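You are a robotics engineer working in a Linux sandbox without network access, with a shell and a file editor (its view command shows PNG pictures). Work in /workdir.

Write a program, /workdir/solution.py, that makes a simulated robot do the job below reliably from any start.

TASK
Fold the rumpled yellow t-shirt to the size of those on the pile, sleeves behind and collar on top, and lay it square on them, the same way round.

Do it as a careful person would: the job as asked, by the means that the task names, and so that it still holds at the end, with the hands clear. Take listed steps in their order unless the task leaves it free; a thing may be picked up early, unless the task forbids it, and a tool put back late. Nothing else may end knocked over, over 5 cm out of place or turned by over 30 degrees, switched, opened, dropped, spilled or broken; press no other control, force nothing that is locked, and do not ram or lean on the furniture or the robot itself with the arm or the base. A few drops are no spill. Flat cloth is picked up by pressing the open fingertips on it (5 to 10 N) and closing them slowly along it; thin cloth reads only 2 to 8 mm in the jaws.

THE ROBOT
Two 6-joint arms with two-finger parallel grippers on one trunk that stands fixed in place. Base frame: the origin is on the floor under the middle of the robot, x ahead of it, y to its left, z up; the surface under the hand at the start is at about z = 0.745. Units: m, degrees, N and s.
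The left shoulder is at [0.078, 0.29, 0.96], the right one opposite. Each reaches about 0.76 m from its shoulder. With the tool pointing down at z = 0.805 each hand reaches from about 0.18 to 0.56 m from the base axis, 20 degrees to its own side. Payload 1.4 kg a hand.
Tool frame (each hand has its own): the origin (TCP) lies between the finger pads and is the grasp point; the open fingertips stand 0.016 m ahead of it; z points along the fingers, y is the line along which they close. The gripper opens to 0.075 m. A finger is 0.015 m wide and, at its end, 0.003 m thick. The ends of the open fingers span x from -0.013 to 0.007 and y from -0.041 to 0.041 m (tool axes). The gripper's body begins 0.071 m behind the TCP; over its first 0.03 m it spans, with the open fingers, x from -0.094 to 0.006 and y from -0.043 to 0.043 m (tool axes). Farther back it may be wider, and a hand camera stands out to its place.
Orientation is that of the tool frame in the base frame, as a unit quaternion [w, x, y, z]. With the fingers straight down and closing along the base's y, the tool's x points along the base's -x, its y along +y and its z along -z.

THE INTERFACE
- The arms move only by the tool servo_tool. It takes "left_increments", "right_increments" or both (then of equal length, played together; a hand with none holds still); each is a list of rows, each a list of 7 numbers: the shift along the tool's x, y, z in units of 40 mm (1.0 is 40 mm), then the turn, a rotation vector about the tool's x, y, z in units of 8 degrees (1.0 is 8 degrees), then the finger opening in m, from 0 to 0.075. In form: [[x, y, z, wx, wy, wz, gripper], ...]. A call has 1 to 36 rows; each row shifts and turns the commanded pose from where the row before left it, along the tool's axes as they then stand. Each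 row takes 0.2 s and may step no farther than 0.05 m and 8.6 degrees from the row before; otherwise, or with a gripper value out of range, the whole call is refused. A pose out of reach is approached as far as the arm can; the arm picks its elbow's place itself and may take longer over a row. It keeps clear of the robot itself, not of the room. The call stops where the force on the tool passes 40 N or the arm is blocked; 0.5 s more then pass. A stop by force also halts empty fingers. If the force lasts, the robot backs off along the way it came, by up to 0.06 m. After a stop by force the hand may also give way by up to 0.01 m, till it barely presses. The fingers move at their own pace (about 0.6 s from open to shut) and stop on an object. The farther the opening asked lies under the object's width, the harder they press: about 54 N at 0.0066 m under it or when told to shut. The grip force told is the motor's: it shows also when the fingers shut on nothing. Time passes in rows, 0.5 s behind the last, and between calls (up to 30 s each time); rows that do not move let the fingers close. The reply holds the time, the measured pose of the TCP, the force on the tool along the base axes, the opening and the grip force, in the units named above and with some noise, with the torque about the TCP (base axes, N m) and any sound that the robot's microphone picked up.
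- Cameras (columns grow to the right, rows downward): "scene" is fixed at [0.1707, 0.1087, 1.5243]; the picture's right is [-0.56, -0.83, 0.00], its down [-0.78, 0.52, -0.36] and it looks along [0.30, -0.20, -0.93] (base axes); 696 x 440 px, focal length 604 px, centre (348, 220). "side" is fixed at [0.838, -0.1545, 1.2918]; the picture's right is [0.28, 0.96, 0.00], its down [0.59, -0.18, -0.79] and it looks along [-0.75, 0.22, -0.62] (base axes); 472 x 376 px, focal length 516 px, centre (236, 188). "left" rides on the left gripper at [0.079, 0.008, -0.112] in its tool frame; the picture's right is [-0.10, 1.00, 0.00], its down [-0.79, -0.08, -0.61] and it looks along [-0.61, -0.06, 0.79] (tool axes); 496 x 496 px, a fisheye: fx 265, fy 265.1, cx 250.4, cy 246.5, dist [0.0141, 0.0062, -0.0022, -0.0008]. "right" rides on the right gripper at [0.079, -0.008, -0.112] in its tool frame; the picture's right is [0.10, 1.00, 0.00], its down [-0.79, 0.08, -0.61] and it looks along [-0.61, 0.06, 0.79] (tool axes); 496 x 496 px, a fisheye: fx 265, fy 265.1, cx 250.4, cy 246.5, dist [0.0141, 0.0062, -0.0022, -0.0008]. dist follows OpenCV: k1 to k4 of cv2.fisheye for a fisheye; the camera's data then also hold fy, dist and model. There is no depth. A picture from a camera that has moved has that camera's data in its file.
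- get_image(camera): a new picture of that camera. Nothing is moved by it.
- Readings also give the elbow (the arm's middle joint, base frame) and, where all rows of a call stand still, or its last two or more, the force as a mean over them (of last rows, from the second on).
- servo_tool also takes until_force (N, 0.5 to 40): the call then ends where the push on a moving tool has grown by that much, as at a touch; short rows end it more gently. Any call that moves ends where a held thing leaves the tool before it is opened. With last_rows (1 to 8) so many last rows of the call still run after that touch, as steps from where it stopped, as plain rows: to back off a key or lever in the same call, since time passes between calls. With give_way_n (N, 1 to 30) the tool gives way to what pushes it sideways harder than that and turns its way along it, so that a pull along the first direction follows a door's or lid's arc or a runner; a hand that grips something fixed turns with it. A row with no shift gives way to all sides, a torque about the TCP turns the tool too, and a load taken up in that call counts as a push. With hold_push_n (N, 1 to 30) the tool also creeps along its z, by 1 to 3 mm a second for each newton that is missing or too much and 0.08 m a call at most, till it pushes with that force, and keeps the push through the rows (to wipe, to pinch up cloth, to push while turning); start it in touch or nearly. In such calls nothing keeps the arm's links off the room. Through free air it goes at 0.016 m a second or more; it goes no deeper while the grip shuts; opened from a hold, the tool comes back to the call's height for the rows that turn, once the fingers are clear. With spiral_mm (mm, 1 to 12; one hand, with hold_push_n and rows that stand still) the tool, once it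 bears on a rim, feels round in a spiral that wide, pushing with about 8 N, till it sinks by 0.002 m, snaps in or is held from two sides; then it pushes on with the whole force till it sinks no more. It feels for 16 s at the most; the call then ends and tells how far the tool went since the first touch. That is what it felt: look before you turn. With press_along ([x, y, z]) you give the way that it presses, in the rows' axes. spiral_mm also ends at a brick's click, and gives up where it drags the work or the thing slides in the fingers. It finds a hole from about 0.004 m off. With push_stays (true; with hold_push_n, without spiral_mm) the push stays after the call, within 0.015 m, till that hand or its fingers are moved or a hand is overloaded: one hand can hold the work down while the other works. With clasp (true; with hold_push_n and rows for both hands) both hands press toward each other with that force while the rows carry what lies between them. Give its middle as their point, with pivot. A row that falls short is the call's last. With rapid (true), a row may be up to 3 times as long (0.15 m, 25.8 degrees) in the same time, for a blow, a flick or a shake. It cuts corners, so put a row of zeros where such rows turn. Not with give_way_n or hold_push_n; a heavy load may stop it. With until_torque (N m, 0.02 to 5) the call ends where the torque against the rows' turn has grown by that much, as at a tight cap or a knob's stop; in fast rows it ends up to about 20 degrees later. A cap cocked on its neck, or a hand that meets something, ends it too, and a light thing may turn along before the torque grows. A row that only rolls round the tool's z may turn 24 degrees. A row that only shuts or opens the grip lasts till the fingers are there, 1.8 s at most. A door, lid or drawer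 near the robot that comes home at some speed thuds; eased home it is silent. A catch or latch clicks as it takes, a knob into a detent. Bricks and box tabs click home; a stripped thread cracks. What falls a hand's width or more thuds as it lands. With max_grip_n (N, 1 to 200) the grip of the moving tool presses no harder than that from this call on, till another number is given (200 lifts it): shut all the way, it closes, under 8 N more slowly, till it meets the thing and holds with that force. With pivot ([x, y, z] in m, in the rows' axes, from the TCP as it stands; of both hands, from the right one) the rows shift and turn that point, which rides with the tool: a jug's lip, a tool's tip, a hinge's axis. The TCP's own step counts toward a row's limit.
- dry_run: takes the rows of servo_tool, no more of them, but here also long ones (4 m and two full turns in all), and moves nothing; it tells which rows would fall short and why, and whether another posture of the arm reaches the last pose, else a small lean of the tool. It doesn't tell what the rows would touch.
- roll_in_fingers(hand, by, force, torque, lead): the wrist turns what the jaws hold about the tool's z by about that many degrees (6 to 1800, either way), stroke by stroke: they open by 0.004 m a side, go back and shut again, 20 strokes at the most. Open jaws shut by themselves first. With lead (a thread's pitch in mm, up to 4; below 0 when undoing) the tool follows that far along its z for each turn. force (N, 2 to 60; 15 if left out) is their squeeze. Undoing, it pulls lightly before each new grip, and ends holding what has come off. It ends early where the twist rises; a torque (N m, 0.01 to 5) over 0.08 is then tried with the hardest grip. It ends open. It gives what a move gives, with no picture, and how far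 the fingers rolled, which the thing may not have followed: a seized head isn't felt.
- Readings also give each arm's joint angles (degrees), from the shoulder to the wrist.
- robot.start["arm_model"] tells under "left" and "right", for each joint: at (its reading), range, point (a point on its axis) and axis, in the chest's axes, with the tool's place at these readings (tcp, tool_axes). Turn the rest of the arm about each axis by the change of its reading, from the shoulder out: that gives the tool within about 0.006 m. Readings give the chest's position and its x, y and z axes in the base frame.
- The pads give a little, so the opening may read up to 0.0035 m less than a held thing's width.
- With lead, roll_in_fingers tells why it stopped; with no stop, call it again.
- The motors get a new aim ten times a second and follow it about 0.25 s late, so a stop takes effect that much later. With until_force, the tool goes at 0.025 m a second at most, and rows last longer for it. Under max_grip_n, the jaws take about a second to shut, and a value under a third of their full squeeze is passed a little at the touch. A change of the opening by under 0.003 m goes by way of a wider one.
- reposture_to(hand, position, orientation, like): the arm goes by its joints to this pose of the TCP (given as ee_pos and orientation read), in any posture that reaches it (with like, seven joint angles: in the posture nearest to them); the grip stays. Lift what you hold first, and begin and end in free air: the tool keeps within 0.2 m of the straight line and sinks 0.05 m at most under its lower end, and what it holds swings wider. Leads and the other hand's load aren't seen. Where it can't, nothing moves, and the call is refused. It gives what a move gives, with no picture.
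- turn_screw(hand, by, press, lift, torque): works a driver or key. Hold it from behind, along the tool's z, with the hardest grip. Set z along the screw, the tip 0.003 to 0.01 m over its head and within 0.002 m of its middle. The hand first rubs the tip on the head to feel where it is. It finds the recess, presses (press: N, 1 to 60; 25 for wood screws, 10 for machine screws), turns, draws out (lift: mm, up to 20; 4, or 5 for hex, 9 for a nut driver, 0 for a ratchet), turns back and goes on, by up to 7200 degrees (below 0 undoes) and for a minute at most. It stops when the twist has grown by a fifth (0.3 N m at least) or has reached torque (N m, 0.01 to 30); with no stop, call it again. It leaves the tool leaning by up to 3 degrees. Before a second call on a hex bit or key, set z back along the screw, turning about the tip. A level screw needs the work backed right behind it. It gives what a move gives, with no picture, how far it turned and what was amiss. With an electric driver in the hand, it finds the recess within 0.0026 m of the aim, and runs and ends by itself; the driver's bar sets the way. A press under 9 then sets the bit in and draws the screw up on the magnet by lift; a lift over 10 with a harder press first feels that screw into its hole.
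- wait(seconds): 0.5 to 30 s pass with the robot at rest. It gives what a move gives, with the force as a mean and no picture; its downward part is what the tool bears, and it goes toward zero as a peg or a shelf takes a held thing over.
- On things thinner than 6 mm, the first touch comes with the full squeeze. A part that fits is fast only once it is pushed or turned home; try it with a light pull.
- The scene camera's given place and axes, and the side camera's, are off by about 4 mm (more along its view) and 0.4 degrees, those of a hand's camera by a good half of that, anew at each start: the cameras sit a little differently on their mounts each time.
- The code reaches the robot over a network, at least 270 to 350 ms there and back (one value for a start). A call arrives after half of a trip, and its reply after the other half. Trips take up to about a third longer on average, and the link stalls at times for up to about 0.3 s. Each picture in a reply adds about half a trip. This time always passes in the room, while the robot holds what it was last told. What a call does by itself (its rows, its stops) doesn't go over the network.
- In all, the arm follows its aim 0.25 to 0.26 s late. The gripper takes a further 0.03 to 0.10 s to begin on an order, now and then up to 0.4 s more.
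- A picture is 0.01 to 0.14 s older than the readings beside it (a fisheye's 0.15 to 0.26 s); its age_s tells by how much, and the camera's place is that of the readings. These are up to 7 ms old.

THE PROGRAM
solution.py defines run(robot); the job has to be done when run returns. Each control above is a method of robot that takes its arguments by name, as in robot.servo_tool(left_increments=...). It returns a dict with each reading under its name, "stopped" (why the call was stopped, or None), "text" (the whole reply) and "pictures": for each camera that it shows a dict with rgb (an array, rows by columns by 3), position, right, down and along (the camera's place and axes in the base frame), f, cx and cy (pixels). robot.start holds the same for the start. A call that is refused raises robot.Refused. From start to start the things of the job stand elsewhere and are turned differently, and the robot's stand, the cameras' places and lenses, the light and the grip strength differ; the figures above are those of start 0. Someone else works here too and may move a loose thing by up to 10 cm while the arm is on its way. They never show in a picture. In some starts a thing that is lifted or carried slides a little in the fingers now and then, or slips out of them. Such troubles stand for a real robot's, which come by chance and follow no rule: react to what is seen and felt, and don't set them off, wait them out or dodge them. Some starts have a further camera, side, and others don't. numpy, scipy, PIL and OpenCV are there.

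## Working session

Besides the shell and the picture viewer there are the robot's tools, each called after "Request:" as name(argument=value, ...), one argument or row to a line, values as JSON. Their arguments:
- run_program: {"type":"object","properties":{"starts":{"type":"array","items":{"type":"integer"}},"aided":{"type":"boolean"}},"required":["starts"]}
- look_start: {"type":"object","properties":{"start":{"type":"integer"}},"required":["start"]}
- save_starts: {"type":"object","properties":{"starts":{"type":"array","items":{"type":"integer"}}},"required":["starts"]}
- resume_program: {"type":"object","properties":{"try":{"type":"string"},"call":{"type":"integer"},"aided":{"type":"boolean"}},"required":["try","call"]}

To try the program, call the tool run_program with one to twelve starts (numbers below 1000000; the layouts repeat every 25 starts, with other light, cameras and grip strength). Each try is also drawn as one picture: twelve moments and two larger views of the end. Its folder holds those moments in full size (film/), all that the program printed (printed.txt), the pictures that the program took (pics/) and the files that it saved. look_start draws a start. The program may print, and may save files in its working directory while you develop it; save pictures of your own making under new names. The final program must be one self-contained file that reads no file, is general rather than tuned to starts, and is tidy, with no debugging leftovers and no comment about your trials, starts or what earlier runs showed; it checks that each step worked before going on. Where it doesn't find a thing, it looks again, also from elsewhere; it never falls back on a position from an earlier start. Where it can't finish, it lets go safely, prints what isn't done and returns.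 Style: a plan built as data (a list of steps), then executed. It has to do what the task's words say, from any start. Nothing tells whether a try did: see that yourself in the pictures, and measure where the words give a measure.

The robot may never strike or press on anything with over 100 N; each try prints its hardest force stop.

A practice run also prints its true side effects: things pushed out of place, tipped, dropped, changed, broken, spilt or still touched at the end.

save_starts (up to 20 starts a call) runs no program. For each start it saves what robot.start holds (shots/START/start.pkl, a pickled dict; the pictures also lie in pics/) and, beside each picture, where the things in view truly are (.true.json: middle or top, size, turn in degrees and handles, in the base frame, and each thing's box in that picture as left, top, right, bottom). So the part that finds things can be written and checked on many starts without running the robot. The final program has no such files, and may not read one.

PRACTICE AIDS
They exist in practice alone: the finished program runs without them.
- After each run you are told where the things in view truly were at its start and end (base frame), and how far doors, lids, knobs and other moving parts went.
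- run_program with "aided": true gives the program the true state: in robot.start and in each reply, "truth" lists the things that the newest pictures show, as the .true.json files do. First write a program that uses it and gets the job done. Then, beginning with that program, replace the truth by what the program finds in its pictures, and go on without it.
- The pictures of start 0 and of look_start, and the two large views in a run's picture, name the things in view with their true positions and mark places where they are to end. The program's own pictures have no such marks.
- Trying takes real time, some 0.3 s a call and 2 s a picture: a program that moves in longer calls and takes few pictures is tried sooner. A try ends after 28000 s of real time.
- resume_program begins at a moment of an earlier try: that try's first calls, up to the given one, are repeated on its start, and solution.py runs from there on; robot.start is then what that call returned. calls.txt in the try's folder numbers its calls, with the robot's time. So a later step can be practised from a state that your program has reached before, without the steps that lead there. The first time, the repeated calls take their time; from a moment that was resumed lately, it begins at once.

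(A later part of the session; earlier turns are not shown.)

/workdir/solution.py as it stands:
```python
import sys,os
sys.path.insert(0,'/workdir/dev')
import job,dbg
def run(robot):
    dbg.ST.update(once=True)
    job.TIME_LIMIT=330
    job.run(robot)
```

View /workdir/pics/w.jpg

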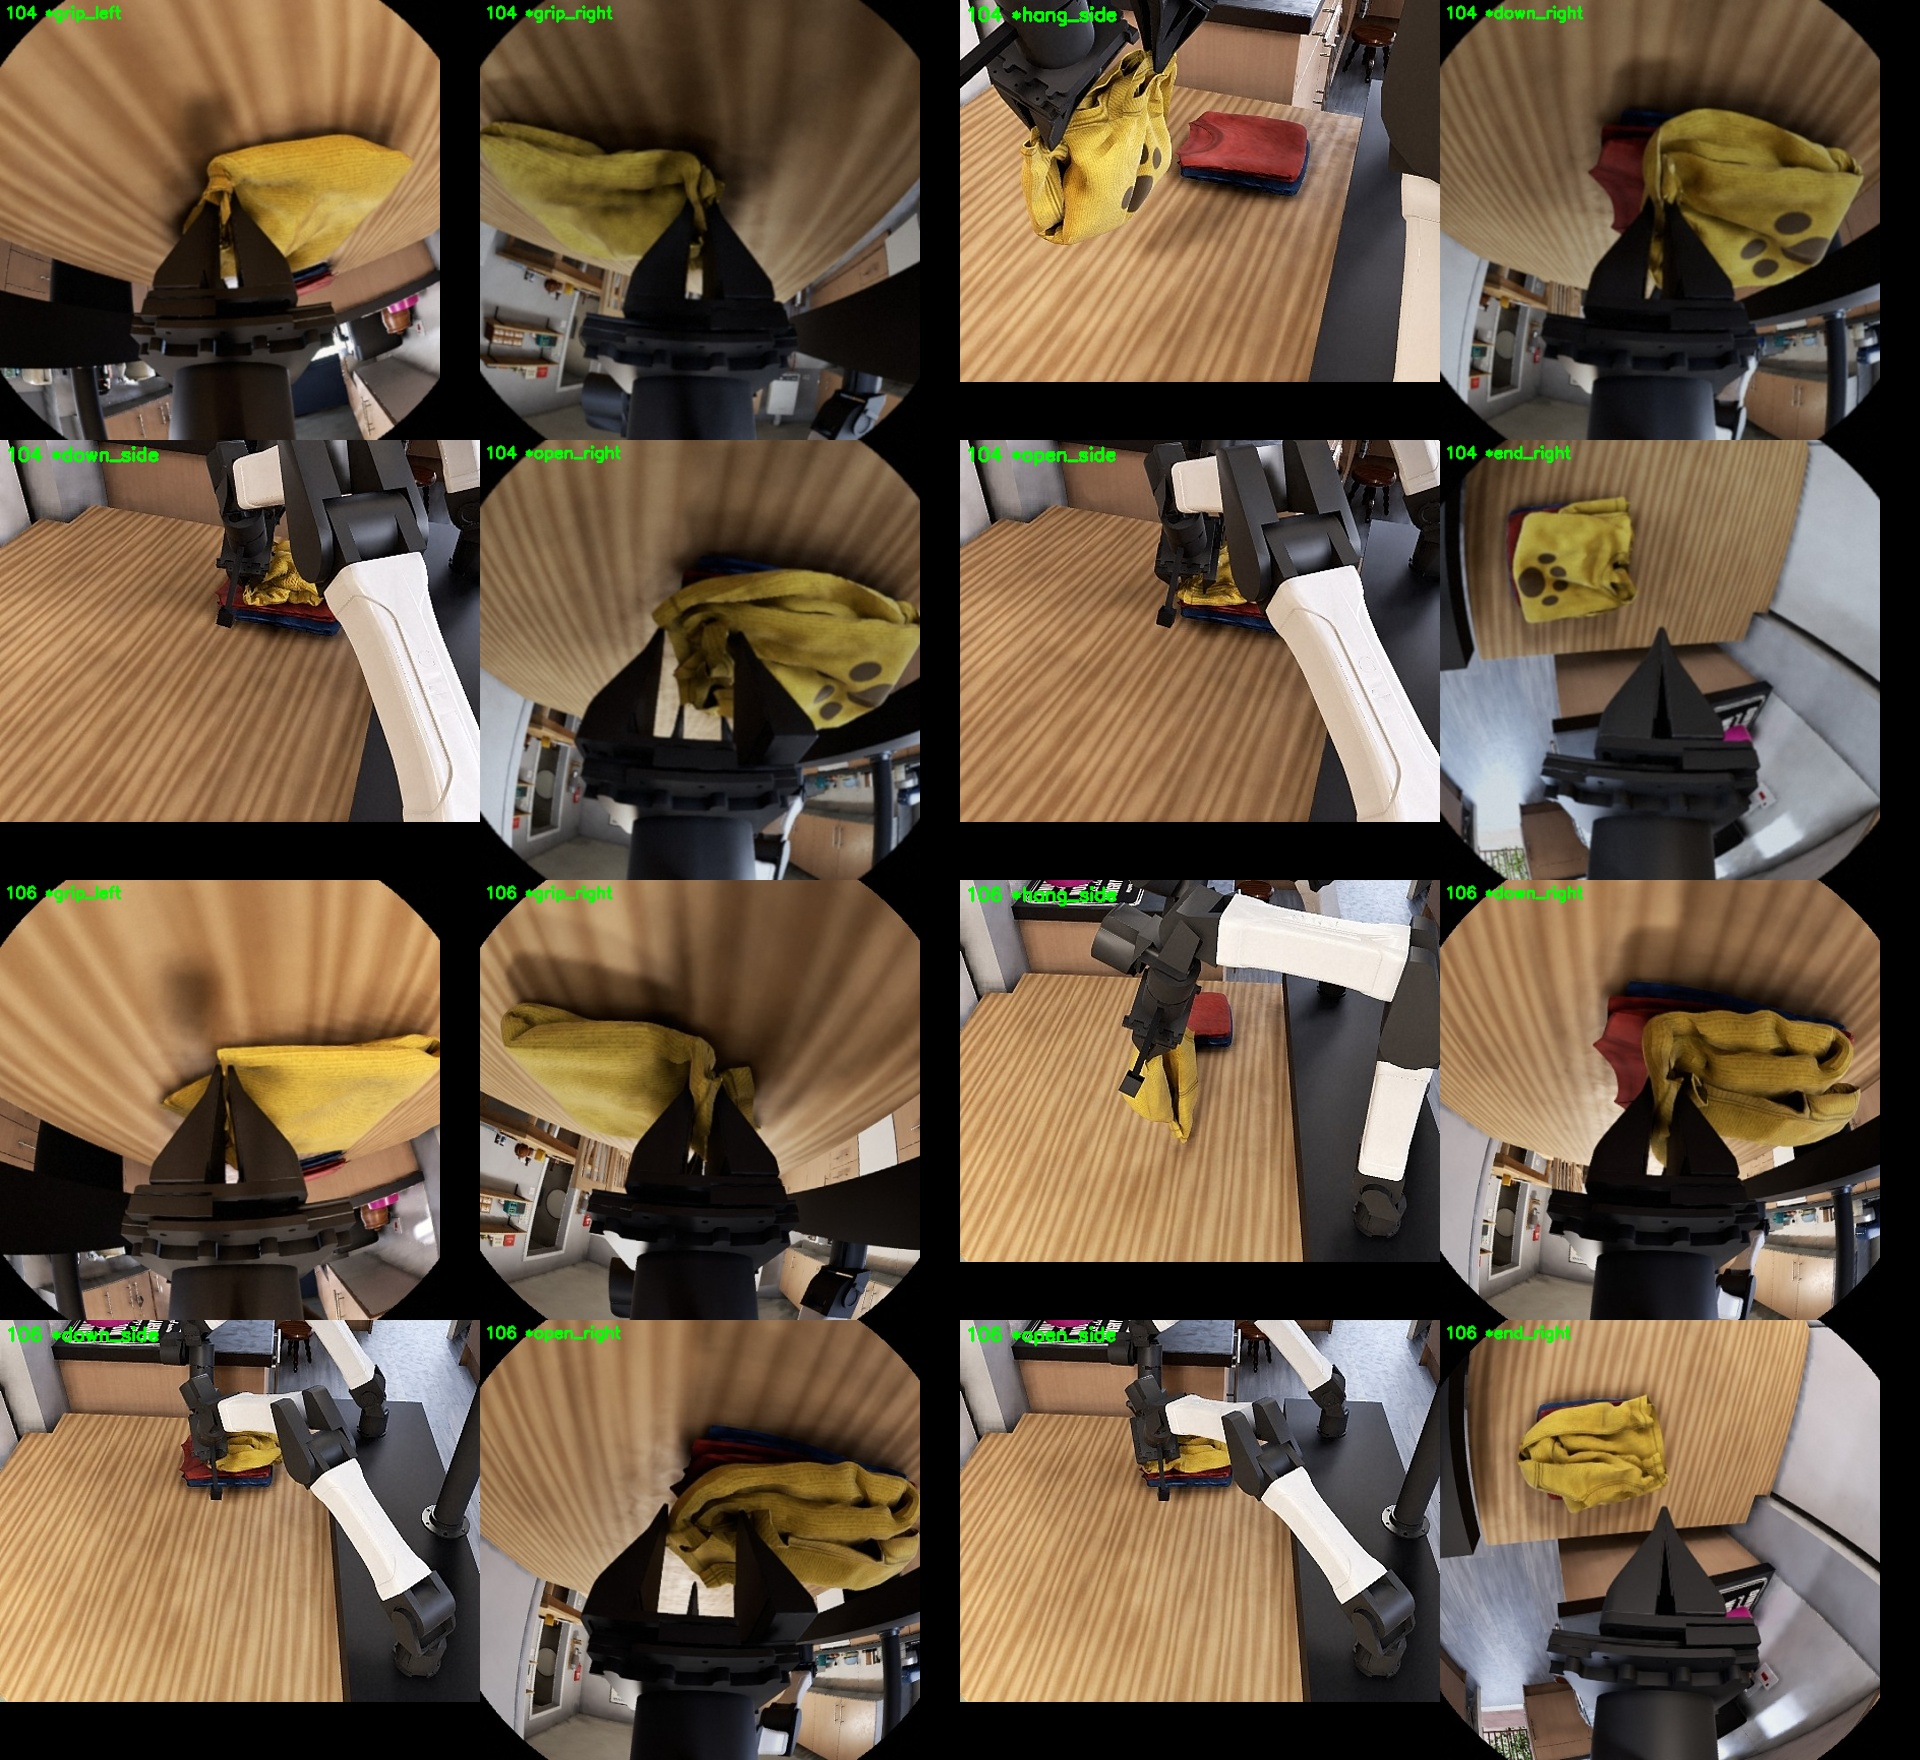

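```bash
cd /workdir; wc -l dev/*.py solution.py; cat dev/core.py
```

```text
   239 dev/act.py
    25 dev/bank.py
    15 dev/bk.py
    18 dev/cls.py
   468 dev/core.py
   424 dev/core_v1.py
    75 dev/dbg.py
    55 dev/exp014.py
    59 dev/exp017.py
    36 dev/fake.py
    29 dev/fin.py
    19 dev/ft.py
    18 dev/grips.py
   655 dev/job.py
   586 dev/job_v2.py
   605 dev/job_v3.py
    41 dev/kin.py
    48 dev/lib0.py
    70 dev/lib1.py
     8 dev/load.py
    20 dev/mont.py
    34 dev/probe20.py
    11 dev/prof.py
    73 dev/reg.py
    15 dev/sheet.py
   290 dev/shirt.py
   146 dev/shirt_v1.py
    22 dev/surv.py
    16 dev/t1.py
    16 dev/t10.py
    15 dev/t11.py
    14 dev/t12.py
     9 dev/t13.py
    14 dev/t14.py
    22 dev/t15.py
    13 dev/t2.py
    57 dev/t3.py
    17 dev/t4.py
    14 dev/t5.py
    22 dev/t6.py
    10 dev/t7.py
    11 dev/t8.py
     8 dev/t9.py
    17 dev/vis.py
    14 dev/zoom.py
    20 dev/zz.py
     7 solution.py
  4420 total
from dataclasses import dataclass, replace
from itertools import combinations

import cv2
import numpy as np
from scipy import ndimage
from scipy.optimize import least_squares, minimize
from scipy.spatial.transform import Rotation
from dbg import log, save, keep, ST  #dbg

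HANDS = ("left", "right")
TABLE = 0.745               # height of the table top
TIP = 0.016                 # the fingertips stand this far ahead of the TCP
TOUCH = TABLE + TIP         # height of the TCP when the fingertips touch the table
UP = np.array([0.0, 0.0, 1.0])


# ---------------------------------------------------------------- geometry

def unit(v):
    return np.asarray(v, float) / (np.linalg.norm(v) + 1e-12)


def across(v):
    """The plane vector v, turned a quarter to the left."""
    return np.array([-v[1], v[0]])


def heading(v):
    return float(np.degrees(np.arctan2(v[1], v[0])))


def direction(degrees):
    return np.array([np.cos(np.radians(degrees)), np.sin(np.radians(degrees))])


def wrap(degrees, period=360.0):
    return (degrees + period / 2) % period - period / 2


def at(xy, z):
    return np.array([xy[0], xy[1], z], float)


def turn(rotvec):
    return cv2.Rodrigues(np.asarray(rotvec, float))[0]


def turn_between(a, b):
    """The rotation vector, in base axes, that takes orientation a to b."""
    return Rotation.from_matrix(b @ a.T).as_rotvec()


def slope_of(function, steps):
    """The function's Jacobian, by differences over such steps."""
    return lambda x: np.array([(function(x + e) - function(x - e)) / (2 * e.sum()) for e in np.diag(steps)]).T


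def tool(head=0.0, pitch=0.0, roll=0.0):
    """Fingers down, rolled about themselves, then pitched toward the heading."""
    angles = Rotation.from_euler("ZYZ", [head, -pitch, roll], degrees=True)
    return angles.as_matrix() @ np.diag([-1.0, 1.0, -1.0])


# ---------------------------------------------------------------- arms

class Arm:
    """One arm's kinematics, and how far its true pose lies from its readings."""

    JOINTS = [0, 1, 3, 4, 5, 6]
    MARGIN = np.radians([3, 3, 21, 2.5, 3, 4])
    # Spread of the unknown errors: joints, base tilt and shift, camera mount turn and shift.
    SPREAD = np.r_[[0.04] * 6, [0.006] * 2, [0.005] * 3, [0.004] * 3, [0.002] * 3]

    def __init__(self, name, start):
        model, chest = start["arm_model"][name], np.array([0.0, 0.0, 0.96])
        self.name = name
        self.zero = np.radians(model["at"])[self.JOINTS]
        limits = np.radians(model["range"])[self.JOINTS]
        self.low, self.high = limits[:, 0] + self.MARGIN, limits[:, 1] - self.MARGIN
        self.points = np.array(model["point"])[self.JOINTS] + chest
        self.axes = np.array([unit(a) for a in np.array(model["axis"])[self.JOINTS]])
        self.tcp = np.array(model["tcp"]) + chest
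        self.frame = Rotation.from_matrix(np.array(model["tool_axes"]).T).as_matrix()
        self.base = self.points[0, :2]
        self.errors, self.doubt = np.zeros(len(self.SPREAD)), np.diag(self.SPREAD ** 2)
        self.read(start)
        self.take_reading_as_command()
        self.grip = 0.075 if self.width > 0.02 else 0.0

    def read(self, reply):
        w, x, y, z = reply[f"{self.name}_orientation"]
        self.reading = (np.array(reply[f"{self.name}_ee_pos"]), Rotation.from_quat([x, y, z, w]).as_matrix())
        self.angles = np.radians(reply[f"{self.name}_joint angles"])[self.JOINTS]
        self.width = reply[f"{self.name}_gripper_width"]
        self.force = np.array(reply[f"{self.name}_contact_force"])

    def take_reading_as_command(self):
        self.command, self.goal = self.reading, self.angles.copy()

    def chain(self, q):
        """Position and axes of the tool, and points and axes of the joints, by the plain model."""
        rot, shift, points, axes = np.eye(3), np.zeros(3), [], []
        for point, axis, angle in zip(self.points, self.axes, q - self.zero):
            points.append(rot @ point + shift)
            axes.append(rot @ axis)
            rot = rot @ turn(axis * angle)
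            shift = points[-1] - rot @ point
        return rot @ self.tcp + shift, rot @ self.frame, np.array(points), np.array(axes)

    def true_chain(self, q):
        p, r, points, axes = self.chain(q + self.errors[:6])
        tilt = turn([*self.errors[6:8], 0.0])
        shift = self.points[0] - tilt @ self.points[0] + self.errors[8:11]
        return tilt @ p + shift, tilt @ r, points @ tilt.T + shift, axes @ tilt.T

    def pose(self):
        return self.true_chain(self.angles)[:2]

    def aim(self):
        return self.true_chain(self.goal)[:2]

    def bearing(self, p):
        return heading(np.asarray(p)[:2] - self.base)

    def reach(self, p):
        return float(np.linalg.norm(np.asarray(p)[:2] - self.base))

    def solve(self, p, r, q=None, rounds=25):
        """Joint readings that bring the tool to p, turned as nearly like r as the joints allow."""
        q = np.clip(self.goal if q is None else q, self.low, self.high)
        for _ in range(rounds):
            here, frame, points, axes = self.true_chain(q)
            weigh = np.diag([0.03, 0.012, 0.02]) @ frame.T
            miss = np.r_[p - here, weigh @ turn_between(frame, r)]
            jac = np.vstack([np.cross(axes, here - points).T, weigh @ axes.T])
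            free = np.ones(6, bool)
            for _ in range(3):
                j = jac * free
                step = np.linalg.solve(j.T @ j + 2e-5 * np.eye(6), j.T @ miss)
                stuck = (q <= self.low) & (step < 0) | (q >= self.high) & (step > 0)
                if not stuck.any():
                    break
                free &= ~stuck
            q = np.clip(q + step * min(1.0, 0.3 / (np.abs(step).max() + 1e-9)), self.low, self.high)
            if np.abs(step).max() < 5e-4:
                break
        return q

    def posture(self, p, r):
        """As solve, but starting from the posture that points the arm at p."""
        bearing = self.bearing(p)
        along = r[:, 2] @ at(direction(bearing), 0.0)
        level = tool(bearing, np.degrees(np.arctan2(along, -r[2, 2])))
        roll = np.arctan2(r[:, 0] @ level[:, 1], r[:, 0] @ level[:, 0])
        q = self.solve(p, level, np.array([np.radians(bearing) * self.axes[0][2], 0.6, 1.7, 0.7, 1.57, 0.0]), 12)
        q[5] += roll * np.sign(self.axes[5] @ self.frame[:, 2])
        return self.solve(p, r, q, 30)

    def true_camera(self, picture):
        """The hand camera's picture with its true place and axes."""
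        (p0, r0), (p, r) = self.reading, self.pose()
        rot = r @ turn(self.errors[11:14]) @ r0.T
        place = p + r @ (r0.T @ (picture["position"] - p0) + self.errors[14:17])
        return dict(picture, position=place, **{k: rot @ picture[k] for k in ("right", "down", "along")})

    def learn(self, place, correction, doubt):
        """Take in that the camera, thought to be at place, was found turned and shifted."""
        _, r, points, axes = self.true_chain(self.angles)
        eye = np.eye(3)

        def about(axis, point):
            return np.r_[axis, np.cross(axis, place - point)]

        def along(axis):
            return np.r_[0.0, 0.0, 0.0, axis]

        effect = np.array([about(a, p) for a, p in zip(axes, points)] + [about(a, points[0]) for a in eye[:2]]
                          + [along(a) for a in eye] + [about(a, place) for a in r.T] + [along(a) for a in r.T]).T
        expected = effect @ self.doubt @ effect.T + doubt
        surprise = correction @ np.linalg.solve(expected, correction)
        log('learn', self.name, np.degrees(correction[:3]).round(1), (correction[3:] * 1000).round(), round(surprise, 1))  #dbg
        if surprise > 45:
            return False
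        gain = self.doubt @ effect.T @ np.linalg.inv(expected)
        self.errors = self.errors + gain @ correction
        self.doubt = self.doubt - gain @ effect @ self.doubt
        return True


class Trouble(Exception):
    """A step went wrong; the hands may still hold something."""


@dataclass
class To:
    """Where one hand is to be at the end of a leg; what is None stays as it is."""
    p: object = None
    r: object = None
    grip: object = None


@dataclass
class Leg:
    """One straight piece of a movement of one hand or both."""
    hands: dict
    step: float = 0.04      # metres a row at most
    rows: int = 1           # rows at least


class Body:
    """Both arms: turns legs into rows, plays them and takes pictures."""

    def __init__(self, robot):
        self.robot = robot
        self.arms = {h: Arm(h, robot.start) for h in HANDS}
        self.time = robot.start["time_s"]
        self.adrift = set()

    def _postures(self, legs, hands):
        """For every row: each hand's joint angles and grip."""
        now = {h: (self.arms[h].goal, self.arms[h].grip) for h in hands}
        for leg in legs:
            tracks, count = {}, leg.rows
            for h in hands:
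                arm, (q, grip), to = self.arms[h], now[h], leg.hands.get(h, To())
                p, r = arm.true_chain(q)[:2]
                last = q
                if to.p is not None or to.r is not None:
                    last = arm.posture(p if to.p is None else np.asarray(to.p, float), r if to.r is None else to.r)
                end, frame = arm.true_chain(last)[:2]
                angle = max(np.linalg.norm(turn_between(r, frame)), abs(last - q)[4:].max())
                tracks[h] = (p, end, q, last, grip, grip if to.grip is None else to.grip)
                count = max(count, int(np.ceil(np.linalg.norm(end - p) / leg.step)),
                            int(np.ceil(np.degrees(angle) / max(8.0, 200 * leg.step))))
            for share in np.arange(1, count + 1) / count:
                for h, (p, end, q, last, grip, last_grip) in tracks.items():
                    between = q + share * (last - q)
                    frame = self.arms[h].true_chain(between)[1]
                    now[h] = (self.arms[h].solve(p + share * (end - p), frame, between), grip + share * (last_grip - grip))
                yield dict(now)

    def _rows(self, legs):
        """For every row and hand: the seven numbers, the pose then commanded, and the joint angles."""
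        hands = [h for h in HANDS if any(h in leg.hands for leg in legs)]
        pose = {h: self.arms[h].command for h in hands}
        rows = []
        for posture in self._postures(legs, hands):
            ends = {h: self.arms[h].chain(posture[h][0])[:2] for h in hands}
            swing = {h: turn_between(pose[h][1], ends[h][1]) for h in hands}
            parts = int(max(max(np.linalg.norm(ends[h][0] - pose[h][0]) / 0.148,
                                np.degrees(np.linalg.norm(swing[h])) / 25.5) for h in hands)) + 1
            shift = {h: (ends[h][0] - pose[h][0]) / parts for h in hands}
            for _ in range(parts):
                rows.append({})
                for h in hands:
                    p, r = pose[h]
                    numbers = [*(r.T @ shift[h] / 0.04), *(np.degrees(r.T @ swing[h]) / parts / 8),
                               min(max(posture[h][1], 0.0), 0.075)]
                    pose[h] = (p + shift[h], turn(swing[h] / parts) @ r)
                    rows[-1][h] = ([float(v) for v in numbers], pose[h], posture[h][0])
        return rows

    @staticmethod
    def _increments(rows):
        return {f"{h}_increments": [row[h][0] for row in rows] for h in rows[0]}

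    def falling_short(self, *legs):
        """The hands that would not get through these legs, for the trunk or the other arm."""
        rows = self._rows(legs)
        text = self.robot.dry_run(**self._increments(rows[:36]))["text"]
        ST['calls'] += 1; log(f"#{ST['calls']} dry", len(rows), text[:400].replace('\n', ' / ') if 'fall short' in text else 'ok')  #dbg
        return [h for h in HANDS if f"{h} hand would fall short" in text]

    def move(self, *legs):
        """Play the legs in as few calls as may be."""
        rows = self._rows(legs)
        for first in range(0, len(rows), 36):
            batch = rows[first:first + 36]
            increments = self._increments(batch)
            steps = np.vstack(list(increments.values()))
            rapid = np.linalg.norm(steps[:, :3], axis=1).max() > 1.24 or np.linalg.norm(steps[:, 3:6], axis=1).max() > 1.07
            reply = self.robot.servo_tool(**increments, rapid=bool(rapid))
            self._read(reply)
            for h, (numbers, command, goal) in batch[-1].items():
                self.arms[h].command, self.arms[h].goal, self.arms[h].grip = command, goal, numbers[6]
            keep(self, reply, batch)  #dbg
            if reply["stopped"] or "out of reach" in reply["text"]:
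                for h in batch[-1]:
                    self.arms[h].take_reading_as_command()
                    self.adrift.add(h)
                raise Trouble(reply["stopped"] or "a pose was out of reach")

    def _read(self, reply):
        self.time = reply["time_s"]
        for arm in self.arms.values():
            arm.read(reply)

    def settle(self):
        """After a call that was cut short the commanded pose is unknown: set it anew, in free air."""
        for h in sorted(self.adrift):
            arm = self.arms[h]
            arm.take_reading_as_command()
            x, y, z, w = Rotation.from_matrix(arm.command[1]).as_quat().tolist()
            try:
                self._read(self.robot.reposture_to(hand=h, position=arm.command[0].tolist(), orientation=[w, x, y, z]))
                ST['calls'] += 1; log(f"#{ST['calls']} reposture", h, ((arm.reading[0] - arm.command[0]) * 1000).round())  #dbg
            except self.robot.Refused as refusal:
                print(f"The {h} hand's pose was not set anew: {refusal}")
        self.adrift.clear()

    def picture(self, camera):
        reply = self.robot.get_image(camera=camera)
        picture = reply["pictures"][camera]
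        picture = self.arms[camera].true_camera(picture) if camera in self.arms else picture
        keep(self, reply, picture=picture, camera=camera)  #dbg
        return picture


# ---------------------------------------------------------------- the table seen from above

CELL = 0.002                        # metres a cell of the map
CORNER = np.array([0.86, 0.62])     # x and y of the map's first cell; rows run to -x, columns to -y
SHAPE = (380, 570)


def to_cell(xy):
    """Column and row on the map."""
    return ((CORNER - np.asarray(xy)[..., :2]) / CELL)[..., ::-1]


def to_table(cell):
    return CORNER - np.asarray(cell, float)[..., ::-1] * CELL


def cells_of(mask):
    """Table places of a mask's cells."""
    return CORNER - np.argwhere(mask) * CELL


def sample(image, cells):
    cells = np.asarray(cells, np.float32)
    flat = cells.reshape(-1, cells.shape[-2], 2)
    return cv2.remap(image, flat, None, cv2.INTER_LINEAR).reshape(cells.shape[:-1])


def disc(radius):
    size = 2 * int(round(radius / CELL)) + 1
    return cv2.getStructuringElement(cv2.MORPH_ELLIPSE, (size, size))


def morph(mask, operation, radius):
    return cv2.morphologyEx(mask.astype(np.uint8), operation, disc(radius)) > 0


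def largest(mask):
    labels, count = ndimage.label(mask)
    return labels == 1 + np.argmax(np.bincount(labels.ravel())[1:]) if count else mask


def project(picture, points):
    """Pixel places of points in the base frame."""
    axes = np.array([picture["right"], picture["down"], picture["along"]])
    x, y, z = np.moveaxis((points - picture["position"]) @ axes.T, -1, 0)
    if picture.get("model") == "fisheye":
        off = np.hypot(x, y) + 1e-9
        angle = np.arctan2(off, z)
        bent = angle * np.polyval([*picture["dist"][::-1], 1.0], angle ** 2)
        scale = np.where(angle < 1.05, bent / off, 1e4)
    else:
        scale = 1 / np.maximum(z, 1e-4)
    return np.stack([picture["cx"] + picture["f"] * x * scale,
                     picture["cy"] + picture.get("fy", picture["f"]) * y * scale], -1)


class View:
    """A picture laid onto the plane at height z, with its cells sorted by colour."""

    def __init__(self, picture, z=TABLE):
        self.picture, self.z = picture, z
        grid = to_table(np.stack(np.meshgrid(np.arange(SHAPE[1]), np.arange(SHAPE[0])), -1))
        grid = np.dstack([grid, np.full(SHAPE, z)])
        pixels = project(picture, grid).astype(np.float32)
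        self.rgb = cv2.remap(np.ascontiguousarray(picture["rgb"]), pixels, None, cv2.INTER_LINEAR)
        inside = ((pixels > 1) & (pixels < np.array(picture["rgb"].shape[1::-1]) - 2)).all(-1)
        rays = np.linalg.norm(grid - picture["position"], axis=-1)
        self.blur = rays ** 2 / (picture["position"][2] - z) / picture["f"]     # metres a pixel, at worst
        red, green, blue = np.moveaxis(cv2.GaussianBlur(self.rgb.astype(np.float32), (0, 0), 0.8) + 8, -1, 0)
        warm, golden = np.log(red / green), np.log(green / blue)
        tint = golden - 1.5 * warm
        woody = inside & (red > 70) & (warm > 0.05) & (warm < 0.55) & (golden > 0.2) & (abs(tint) < 0.32)
        woody = woody if woody.any() else np.ones(SHAPE, bool)
        tint -= np.median(tint[woody])
        self.light = np.log(red + green + blue)
        self.yellow = inside & (tint > 0.24) & (golden > 0.35) & (red > 36)
        self.wood = (inside & (abs(tint) < 0.17) & (golden > 0.6 * np.median(golden[woody]))
                     & (red > 0.4 * np.median(red[woody])))
        self.red = inside & (warm > 0.62) & (tint < -0.6) & (red > 45)
        self.blue = inside & (warm < -0.05) & (golden < -0.15)
        self.brown = inside & ~self.yellow & (warm > 0.05) & (golden > 0.12) & (red < 0.62 * np.median(red[woody]))
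        self.inside = inside

    def grain(self):
        """The wood's grain at even contrast, and where it is seen."""
        seen = morph(morph(self.wood, cv2.MORPH_CLOSE, CELL), cv2.MORPH_ERODE, 0.006).astype(np.float32)

        def smooth(image, sigma):
            return cv2.GaussianBlur(image * seen, (0, 0), sigma) / (cv2.GaussianBlur(seen, (0, 0), sigma) + 1e-3)

        detail = smooth(self.light, 1.0) - smooth(self.light, 5.0)
        return detail / np.sqrt(smooth(detail ** 2, 10.0) + 1e-4) * seen, seen > 0


def match_grain(view, reference, span):
    """The turn and shift of a camera that lay its view of the grain on the reference's, and their doubt."""
    (grain, seen), (wanted, known) = view.grain(), reference
    usable = np.argwhere(seen & known & (view.blur < 0.005))
    if len(usable) < 3000:
        return None
    rows, columns = usable[np.random.default_rng(0).choice(len(usable), 4000)].T
    place, values = view.picture["position"], grain[rows, columns]
    rays = np.c_[to_table(np.c_[columns, rows]), np.full(len(rows), TABLE)] - place
    pivot = place + 0.13 * view.picture["along"]

    def found(rot, shift, count=None):
        origin = (pivot + (place - pivot) @ np.swapaxes(rot, -1, -2) + shift)[..., None, :]
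        turned = rays[:count] @ np.swapaxes(rot, -1, -2)
        return sample(wanted, to_cell(origin + turned * (TABLE - origin[..., 2:]) / turned[..., 2:]))

    def misfit(x):
        return np.r_[found(turn(x[:3]), x[3:]) - values, x[3:] / 0.006]

    ticks = np.radians(np.arange(-span, span + 0.01, 0.7))
    turns = np.stack(np.meshgrid(ticks, ticks, ticks), -1).reshape(-1, 3)
    scores = np.concatenate([found(Rotation.from_rotvec(part).as_matrix(), 0.0, 500) @ values[:500]
                             for part in np.array_split(turns, len(turns) // 1000 + 1)])
    guesses = []
    for guess in turns[np.argsort(-scores)[:300]]:
        if len(guesses) < 8 and all(np.linalg.norm(guess - other) > np.radians(1.5) for other in guesses):
            guesses.append(guess)
    fits = [least_squares(misfit, np.r_[guess, 0, 0, 0], slope_of(misfit, [2e-3] * 3 + [1e-3] * 3),
                          x_scale=[1, 1, 1, 0.4, 0.4, 0.4], max_nfev=20) for guess in guesses]
    best = min(fits, key=lambda fit: fit.cost)
    agreement = np.corrcoef(found(turn(best.x[:3]), best.x[3:]), values)[0, 1]
    log('   grain', round(agreement, 2), len(usable), np.degrees(best.x[:3]).round(1), (best.x[3:] * 1000).round())  #dbg
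    if not agreement > 0.72:
        return None
    to_camera = np.eye(6)
    to_camera[3:, :3] = np.cross(np.eye(3), place - pivot).T
    doubt = np.linalg.inv(best.jac.T @ best.jac) * 4 + np.diag(np.r_[[0.0022] * 3, [0.0013] * 3] ** 2)
    return to_camera @ best.x, to_camera @ doubt @ to_camera.T


def moved(picture, correction):
    """The picture, with its camera turned and shifted."""
    axes = {k: turn(correction[:3]) @ picture[k] for k in ("right", "down", "along")}
    return dict(picture, position=picture["position"] + correction[3:], **axes)


def shirt_mask(views):
    """Cells that some view shows yellow and hardly any shows as bare table."""
    votes, against = np.zeros(SHAPE), np.zeros(SHAPE)
    for view in views:
        weight = 1 / np.maximum(view.blur, 0.0015) ** 2
        votes += weight * view.yellow
        against += weight * (view.wood | view.brown | view.red | view.blue)
    mask = morph(votes > 2.0 * against, cv2.MORPH_OPEN, 0.004)
    return ndimage.binary_fill_holes(largest(morph(mask, cv2.MORPH_CLOSE, 0.004)))
```

```bash
cd /workdir; cat dev/shirt.py
```

```text
from core import *

# Half the flat shirt's outline: (to the side of its middle, down from the top of the collar).
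HALF = np.array([(0.0, 0.010), (0.035, 0.008), (0.052, 0.0), (0.135, 0.040), (0.245, 0.106), (0.200, 0.184),
                 (0.160, 0.183), (0.160, 0.425), (0.0, 0.425)])
LENGTH = HALF[-1, 1]


def whole(half):
    return np.vstack([half, half[-2:0:-1] * [-1, 1]])


OUTLINE = whole(HALF)


@dataclass
class Frame:
    """Where a garment lies: the top of its collar, and the heading from hem to collar."""
    top: np.ndarray
    head: float

    @property
    def up(self):
        return direction(self.head)

    @property
    def left(self):
        return across(self.up)

    def place(self, side, down):
        return self.top + np.multiply.outer(side, self.left) - np.multiply.outer(down, self.up)

    def measure(self, xy):
        return (xy - self.top) @ self.left, (self.top - xy) @ self.up

    def patch(self, side, first, last):
        """The cells up to so far to either side, between two levels."""
        return fill(self.place(np.array([side, side, -side, -side]), np.array([first, last, last, first])))


def fill(polygon):
    canvas = np.zeros(SHAPE, np.uint8)
    cv2.fillPoly(canvas, [np.round(to_cell(polygon) * 16).astype(np.int32)], 1, shift=4)
    return canvas > 0


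def signed_distance(mask):
    inside = mask.astype(np.uint8)
    return CELL * (cv2.distanceTransform(1 - inside, cv2.DIST_L2, 5) - cv2.distanceTransform(inside, cv2.DIST_L2, 5))


def along_outline(polygon, gap=0.008):
    ends = np.roll(polygon, -1, 0)
    return np.vstack([np.linspace(a, b, max(int(np.linalg.norm(b - a) / gap), 1), endpoint=False) for a, b in zip(polygon, ends)])


def area(mask):
    return np.count_nonzero(mask) * CELL ** 2


def overlap(a, b):
    return np.count_nonzero(a & b) / max(np.count_nonzero(a | b), 1)


def fit_outline(mask, outline, heads=range(0, 360, 30)):
    """An outline laid on the mask: the share that they have in common, and its frame."""
    distance, rim, middle = signed_distance(mask), along_outline(outline), cells_of(mask).mean(0)

    def misfit(x):
        return sample(distance, to_cell(Frame(x[:2], x[2]).place(*rim.T)))

    fits = []
    for head in heads:
        x = least_squares(misfit, np.r_[middle + outline[:, 1].max() / 2 * direction(head), head],
                          slope_of(misfit, [0.002, 0.002, 0.5]), loss="cauchy", f_scale=0.008,
                          x_scale=[1, 1, 250], max_nfev=25).x
        frame = Frame(x[:2], wrap(x[2]))
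        fits.append((overlap(fill(frame.place(*outline.T)), mask), frame))
    return max(fits, key=lambda fit: fit[0])


def folded_outline(width, length):
    """The outline of a shirt folded to this size."""
    side = width / 2
    return whole(np.array([*HALF[:3], (side, np.interp(side, *HALF[2:4].T)), (side, length), (0.0, length)]))


@dataclass
class Package:
    """A folded shirt as measured."""
    frame: Frame
    width: float
    length: float
    share: float        # of the area that it has in common with a neat outline of that size
    jut: float          # how far anything sticks out of that size


def fit_package(mask, guess, size):
    """Measure a folded shirt that lies about so and has about this size."""
    distance, points = signed_distance(mask), along_outline(folded_outline(*size)) / size

    def misfit(x):
        return sample(distance, to_cell(Frame(x[:2], x[2]).place(*(points * x[3:]).T)))

    top = cells_of(mask).mean(0) + size[1] / 2 * guess.up
    x = least_squares(misfit, np.r_[top, guess.head, size], slope_of(misfit, [0.002, 0.002, 0.5, 0.002, 0.002]),
                      loss="soft_l1", f_scale=0.004, x_scale=[1, 1, 250, 1, 1], max_nfev=30).x
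    frame, (width, length) = Frame(x[:2], wrap(x[2])), x[3:]
    side, down = frame.measure(cells_of(mask))
    jut = max(abs(side).max() - width / 2, -down.min(), down.max() - length)
    return Package(frame, width, length, overlap(mask, fill(frame.place(*folded_outline(width, length).T))), jut)


def fit_pile(views, outline, heads=range(0, 360, 90)):
    """The outline laid over what shows red and off what shows bare: the share that agrees, and its frame."""
    red = largest(morph(np.any([view.red for view in views], 0), cv2.MORPH_OPEN, 0.004))
    if area(red) < 0.01:
        return 0.0, None
    bare = np.any([view.wood | view.blue for view in views], 0)
    evidence = cv2.GaussianBlur(red.astype(np.float32) - bare, (0, 0), 1.5)
    home = Frame(np.array([0.5, 0.0]), 0.0)
    points = np.transpose(home.measure(cells_of(fill(home.place(*outline.T)))))[::3]
    middle, axis = cells_of(red).mean(0), cv2.minAreaRect(cells_of(red).astype(np.float32))[2]

    def frame(x):
        return Frame(x[:2] + points[:, 1].mean() * direction(x[2]), wrap(x[2]))

    fits = []
    for head in heads:
        x = np.r_[middle, axis + head]
        fits.append(minimize(lambda v: -sample(evidence, to_cell(frame(v).place(*points.T))).mean(), x, method="Nelder-Mead",
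                             options=dict(initial_simplex=np.vstack([x, x + np.diag([0.01, 0.01, 5.0])]), maxfev=120)))
    log('   pile fits', [(round(-f.fun, 3), round(wrap(f.x[2]))) for f in fits])  #dbg
    # The neckline is a faint sign, so in a near tie the collar is taken to lie away from the robot.
    best = min(fits, key=lambda fit: fit.fun - 0.01 * direction(fit.x[2])[0])
    return -best.fun, frame(best.x)


CENTRE = np.array([0.0, 0.2])


def cut(polygon, normal, offset):
    """The part of a polygon on the near side of a line."""
    beyond, kept = polygon @ normal - offset, []
    for a, b, from_a, from_b in zip(polygon, np.roll(polygon, -1, 0), beyond, np.roll(beyond, -1)):
        if from_a <= 0:
            kept.append(a)
        if from_a * from_b < 0:
            kept.append(a + (b - a) * from_a / (from_a - from_b))
    return np.array(kept).reshape(-1, 2)


@dataclass
class Lie:
    """A shirt that lies flat but for one fold: all beyond a line is turned over."""
    frame: Frame
    way: float          # heading of the line's normal, in the shirt's own measures
    offset: float       # from the shirt's centre to the line

    def _line(self):
        normal = direction(self.way)
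        return normal, self.offset + CENTRE @ normal

    def beyond(self, points):
        normal, offset = self._line()
        return points @ normal - offset

    def place(self, points):
        shift = 2 * np.multiply.outer(np.maximum(self.beyond(points), 0.0), direction(self.way))
        return self.frame.place(*(points - shift).T)

    def parts(self):
        normal, offset = self._line()
        return [self.place(part) for part in (cut(OUTLINE, normal, offset), cut(OUTLINE, -normal, -offset)) if len(part) > 2]

    def shape(self, shrink=1):
        canvas = np.zeros((SHAPE[0] // shrink, SHAPE[1] // shrink), np.uint8)
        for part in self.parts():
            cv2.fillPoly(canvas, [np.round(to_cell(part) * 16 / shrink).astype(np.int32)], 1, shift=4)
        return canvas > 0

    def single(self, point):
        """Whether this point of the shirt lies neither on nor under another part of it."""
        twin = point - 2 * self.beyond(point) * direction(self.way)
        return cv2.pointPolygonTest(OUTLINE.astype(np.float32), tuple(map(float, twin)), True) < -0.01


def fit_folded(mask):
    """The once-folded shirt that best explains the mask, after the share that they have in common."""
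    coarse, middle, count = mask[::2, ::2], cells_of(mask).mean(0), np.count_nonzero(mask)
    heads, guesses = np.arange(0, 360, 10), []
    turns = np.array([[direction(-h), across(direction(-h))] for h in heads])
    home = Frame(np.array([0.7, 0.05]), 0.0)
    for way in range(0, 360, 15):
        for offset in np.arange(0.0, 0.26, 0.025):
            points = CORNER - np.argwhere(Lie(home, way, offset).shape(5)) * 5 * CELL
            centre, size = points.mean(0), 25 * len(points) * 0.93
            placed = middle + np.einsum("hij,pj->hpi", turns, points[::3] - centre)
            common = sample(mask.astype(np.float32), to_cell(placed)).mean(1) * size
            best = np.argmax(common)
            guesses.append((common[best] / (size + count - common[best]),
                            [*(middle + turns[best] @ (home.top - centre)), heads[best], way, offset]))
    guesses.sort(key=lambda guess: -guess[0])

    def lie(x):
        return Lie(Frame(np.array(x[:2]), wrap(x[2])), x[3], x[4])

    seeds, fits = [], []
    for _, x in guesses:
        marks = lie(x).place(OUTLINE)
        if len(seeds) < 10 and all(np.abs(marks - other).max() > 0.07 for other in seeds):
            seeds.append(marks)
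            simplex = np.vstack([x, x + np.diag([0.012, 0.012, 4.0, 7.0, 0.012])])
            fit = minimize(lambda v: -overlap(lie(v).shape(2), coarse), x, method="Nelder-Mead",
                           options=dict(initial_simplex=simplex, maxfev=160))
            fits.append((-fit.fun, lie(fit.x)))
    return max(fits, key=lambda fit: fit[0])


@dataclass
class Edge:
    """A place on the cloth's outline, and the way from there into the cloth."""
    xy: np.ndarray
    inward: np.ndarray


def around(cells, xy, radius):
    return cells[np.linalg.norm(cells - xy, axis=1) < radius]


def tip_near(mask, guess, inward, radius=0.075):
    """The cloth's outermost place near the guess; None if it has no free end there."""
    cells = around(cells_of(mask), guess, radius)
    if len(cells) < 60:
        return None
    depth = (cells - guess) @ inward
    tip = cells[depth < depth.min() + 0.005].mean(0) - 0.003 * inward
    return Edge(tip, inward) if np.linalg.norm(tip - guess) < radius - 0.015 else None


def tips(mask):
    """The cloth's outermost places, all round."""
    cells, found = cells_of(mask), []
    for head in range(0, 360, 10):
        tip = cells[np.argmax(cells @ direction(head))]
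        if all(np.linalg.norm(tip - other.xy) > 0.03 for other in found):
            found.append(Edge(tip, unit(around(cells, tip, 0.05).mean(0) - tip)))
    return found


def free_ends(mask, lie):
    """The hem's corners and the cuffs that lie free, by name and side."""
    model, ends = cells_of(lie.shape()), {}
    for name, (side, down), slack in (("hem", HALF[7], 0.035), ("cuff", 0.65 * HALF[4] + 0.35 * HALF[5], 0.06)):
        for sign in (1, -1):
            point = np.array([sign * side, down])
            guess = lie.place(point)
            near = around(model, guess, 0.05)
            if len(near) * CELL ** 2 < 0.0062 and (lie.single(point) or abs(lie.beyond(point)) < slack):
                tip = tip_near(mask, guess, unit(near.mean(0) - guess), 0.04 + slack)
                if tip:
                    ends[name, sign] = tip
    return ends


def hem_corners(mask, a, b):
    """The hem's corners near these places, left and right as seen toward the collar; none if they aren't a hem's."""
    cells = around(cells_of(mask), (a + b) / 2, 0.12)
    if len(cells) < 1000:
        return []
    up = across(unit(b - a))
    if (cells.mean(0) - (a + b) / 2) @ up < 0:
        a, b, up = b, a, -up
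    corners = [tip_near(mask, xy, unit(up - sign * across(up))) for xy, sign in ((a, 1), (b, -1))]
    return corners if all(corners) and 0.25 < np.linalg.norm(corners[0].xy - corners[1].xy) < 0.37 else []


def rim(mask, start, way):
    """The cloth's last place along a line."""
    cells = cells_of(mask) - start
    along = cells[abs(cells @ across(way)) < 0.005] @ way
    if not len(along):
        raise Trouble("an edge of the shirt is not where it should be")
    return start + along.max() * way


def print_mask(views):
    """Dark patches wholly within the yellow, from the view that shows most of them."""
    patches = [morph(view.brown & ndimage.binary_fill_holes(view.yellow), cv2.MORPH_OPEN, 0.004) for view in views]
    return max(patches, key=np.count_nonzero)
```

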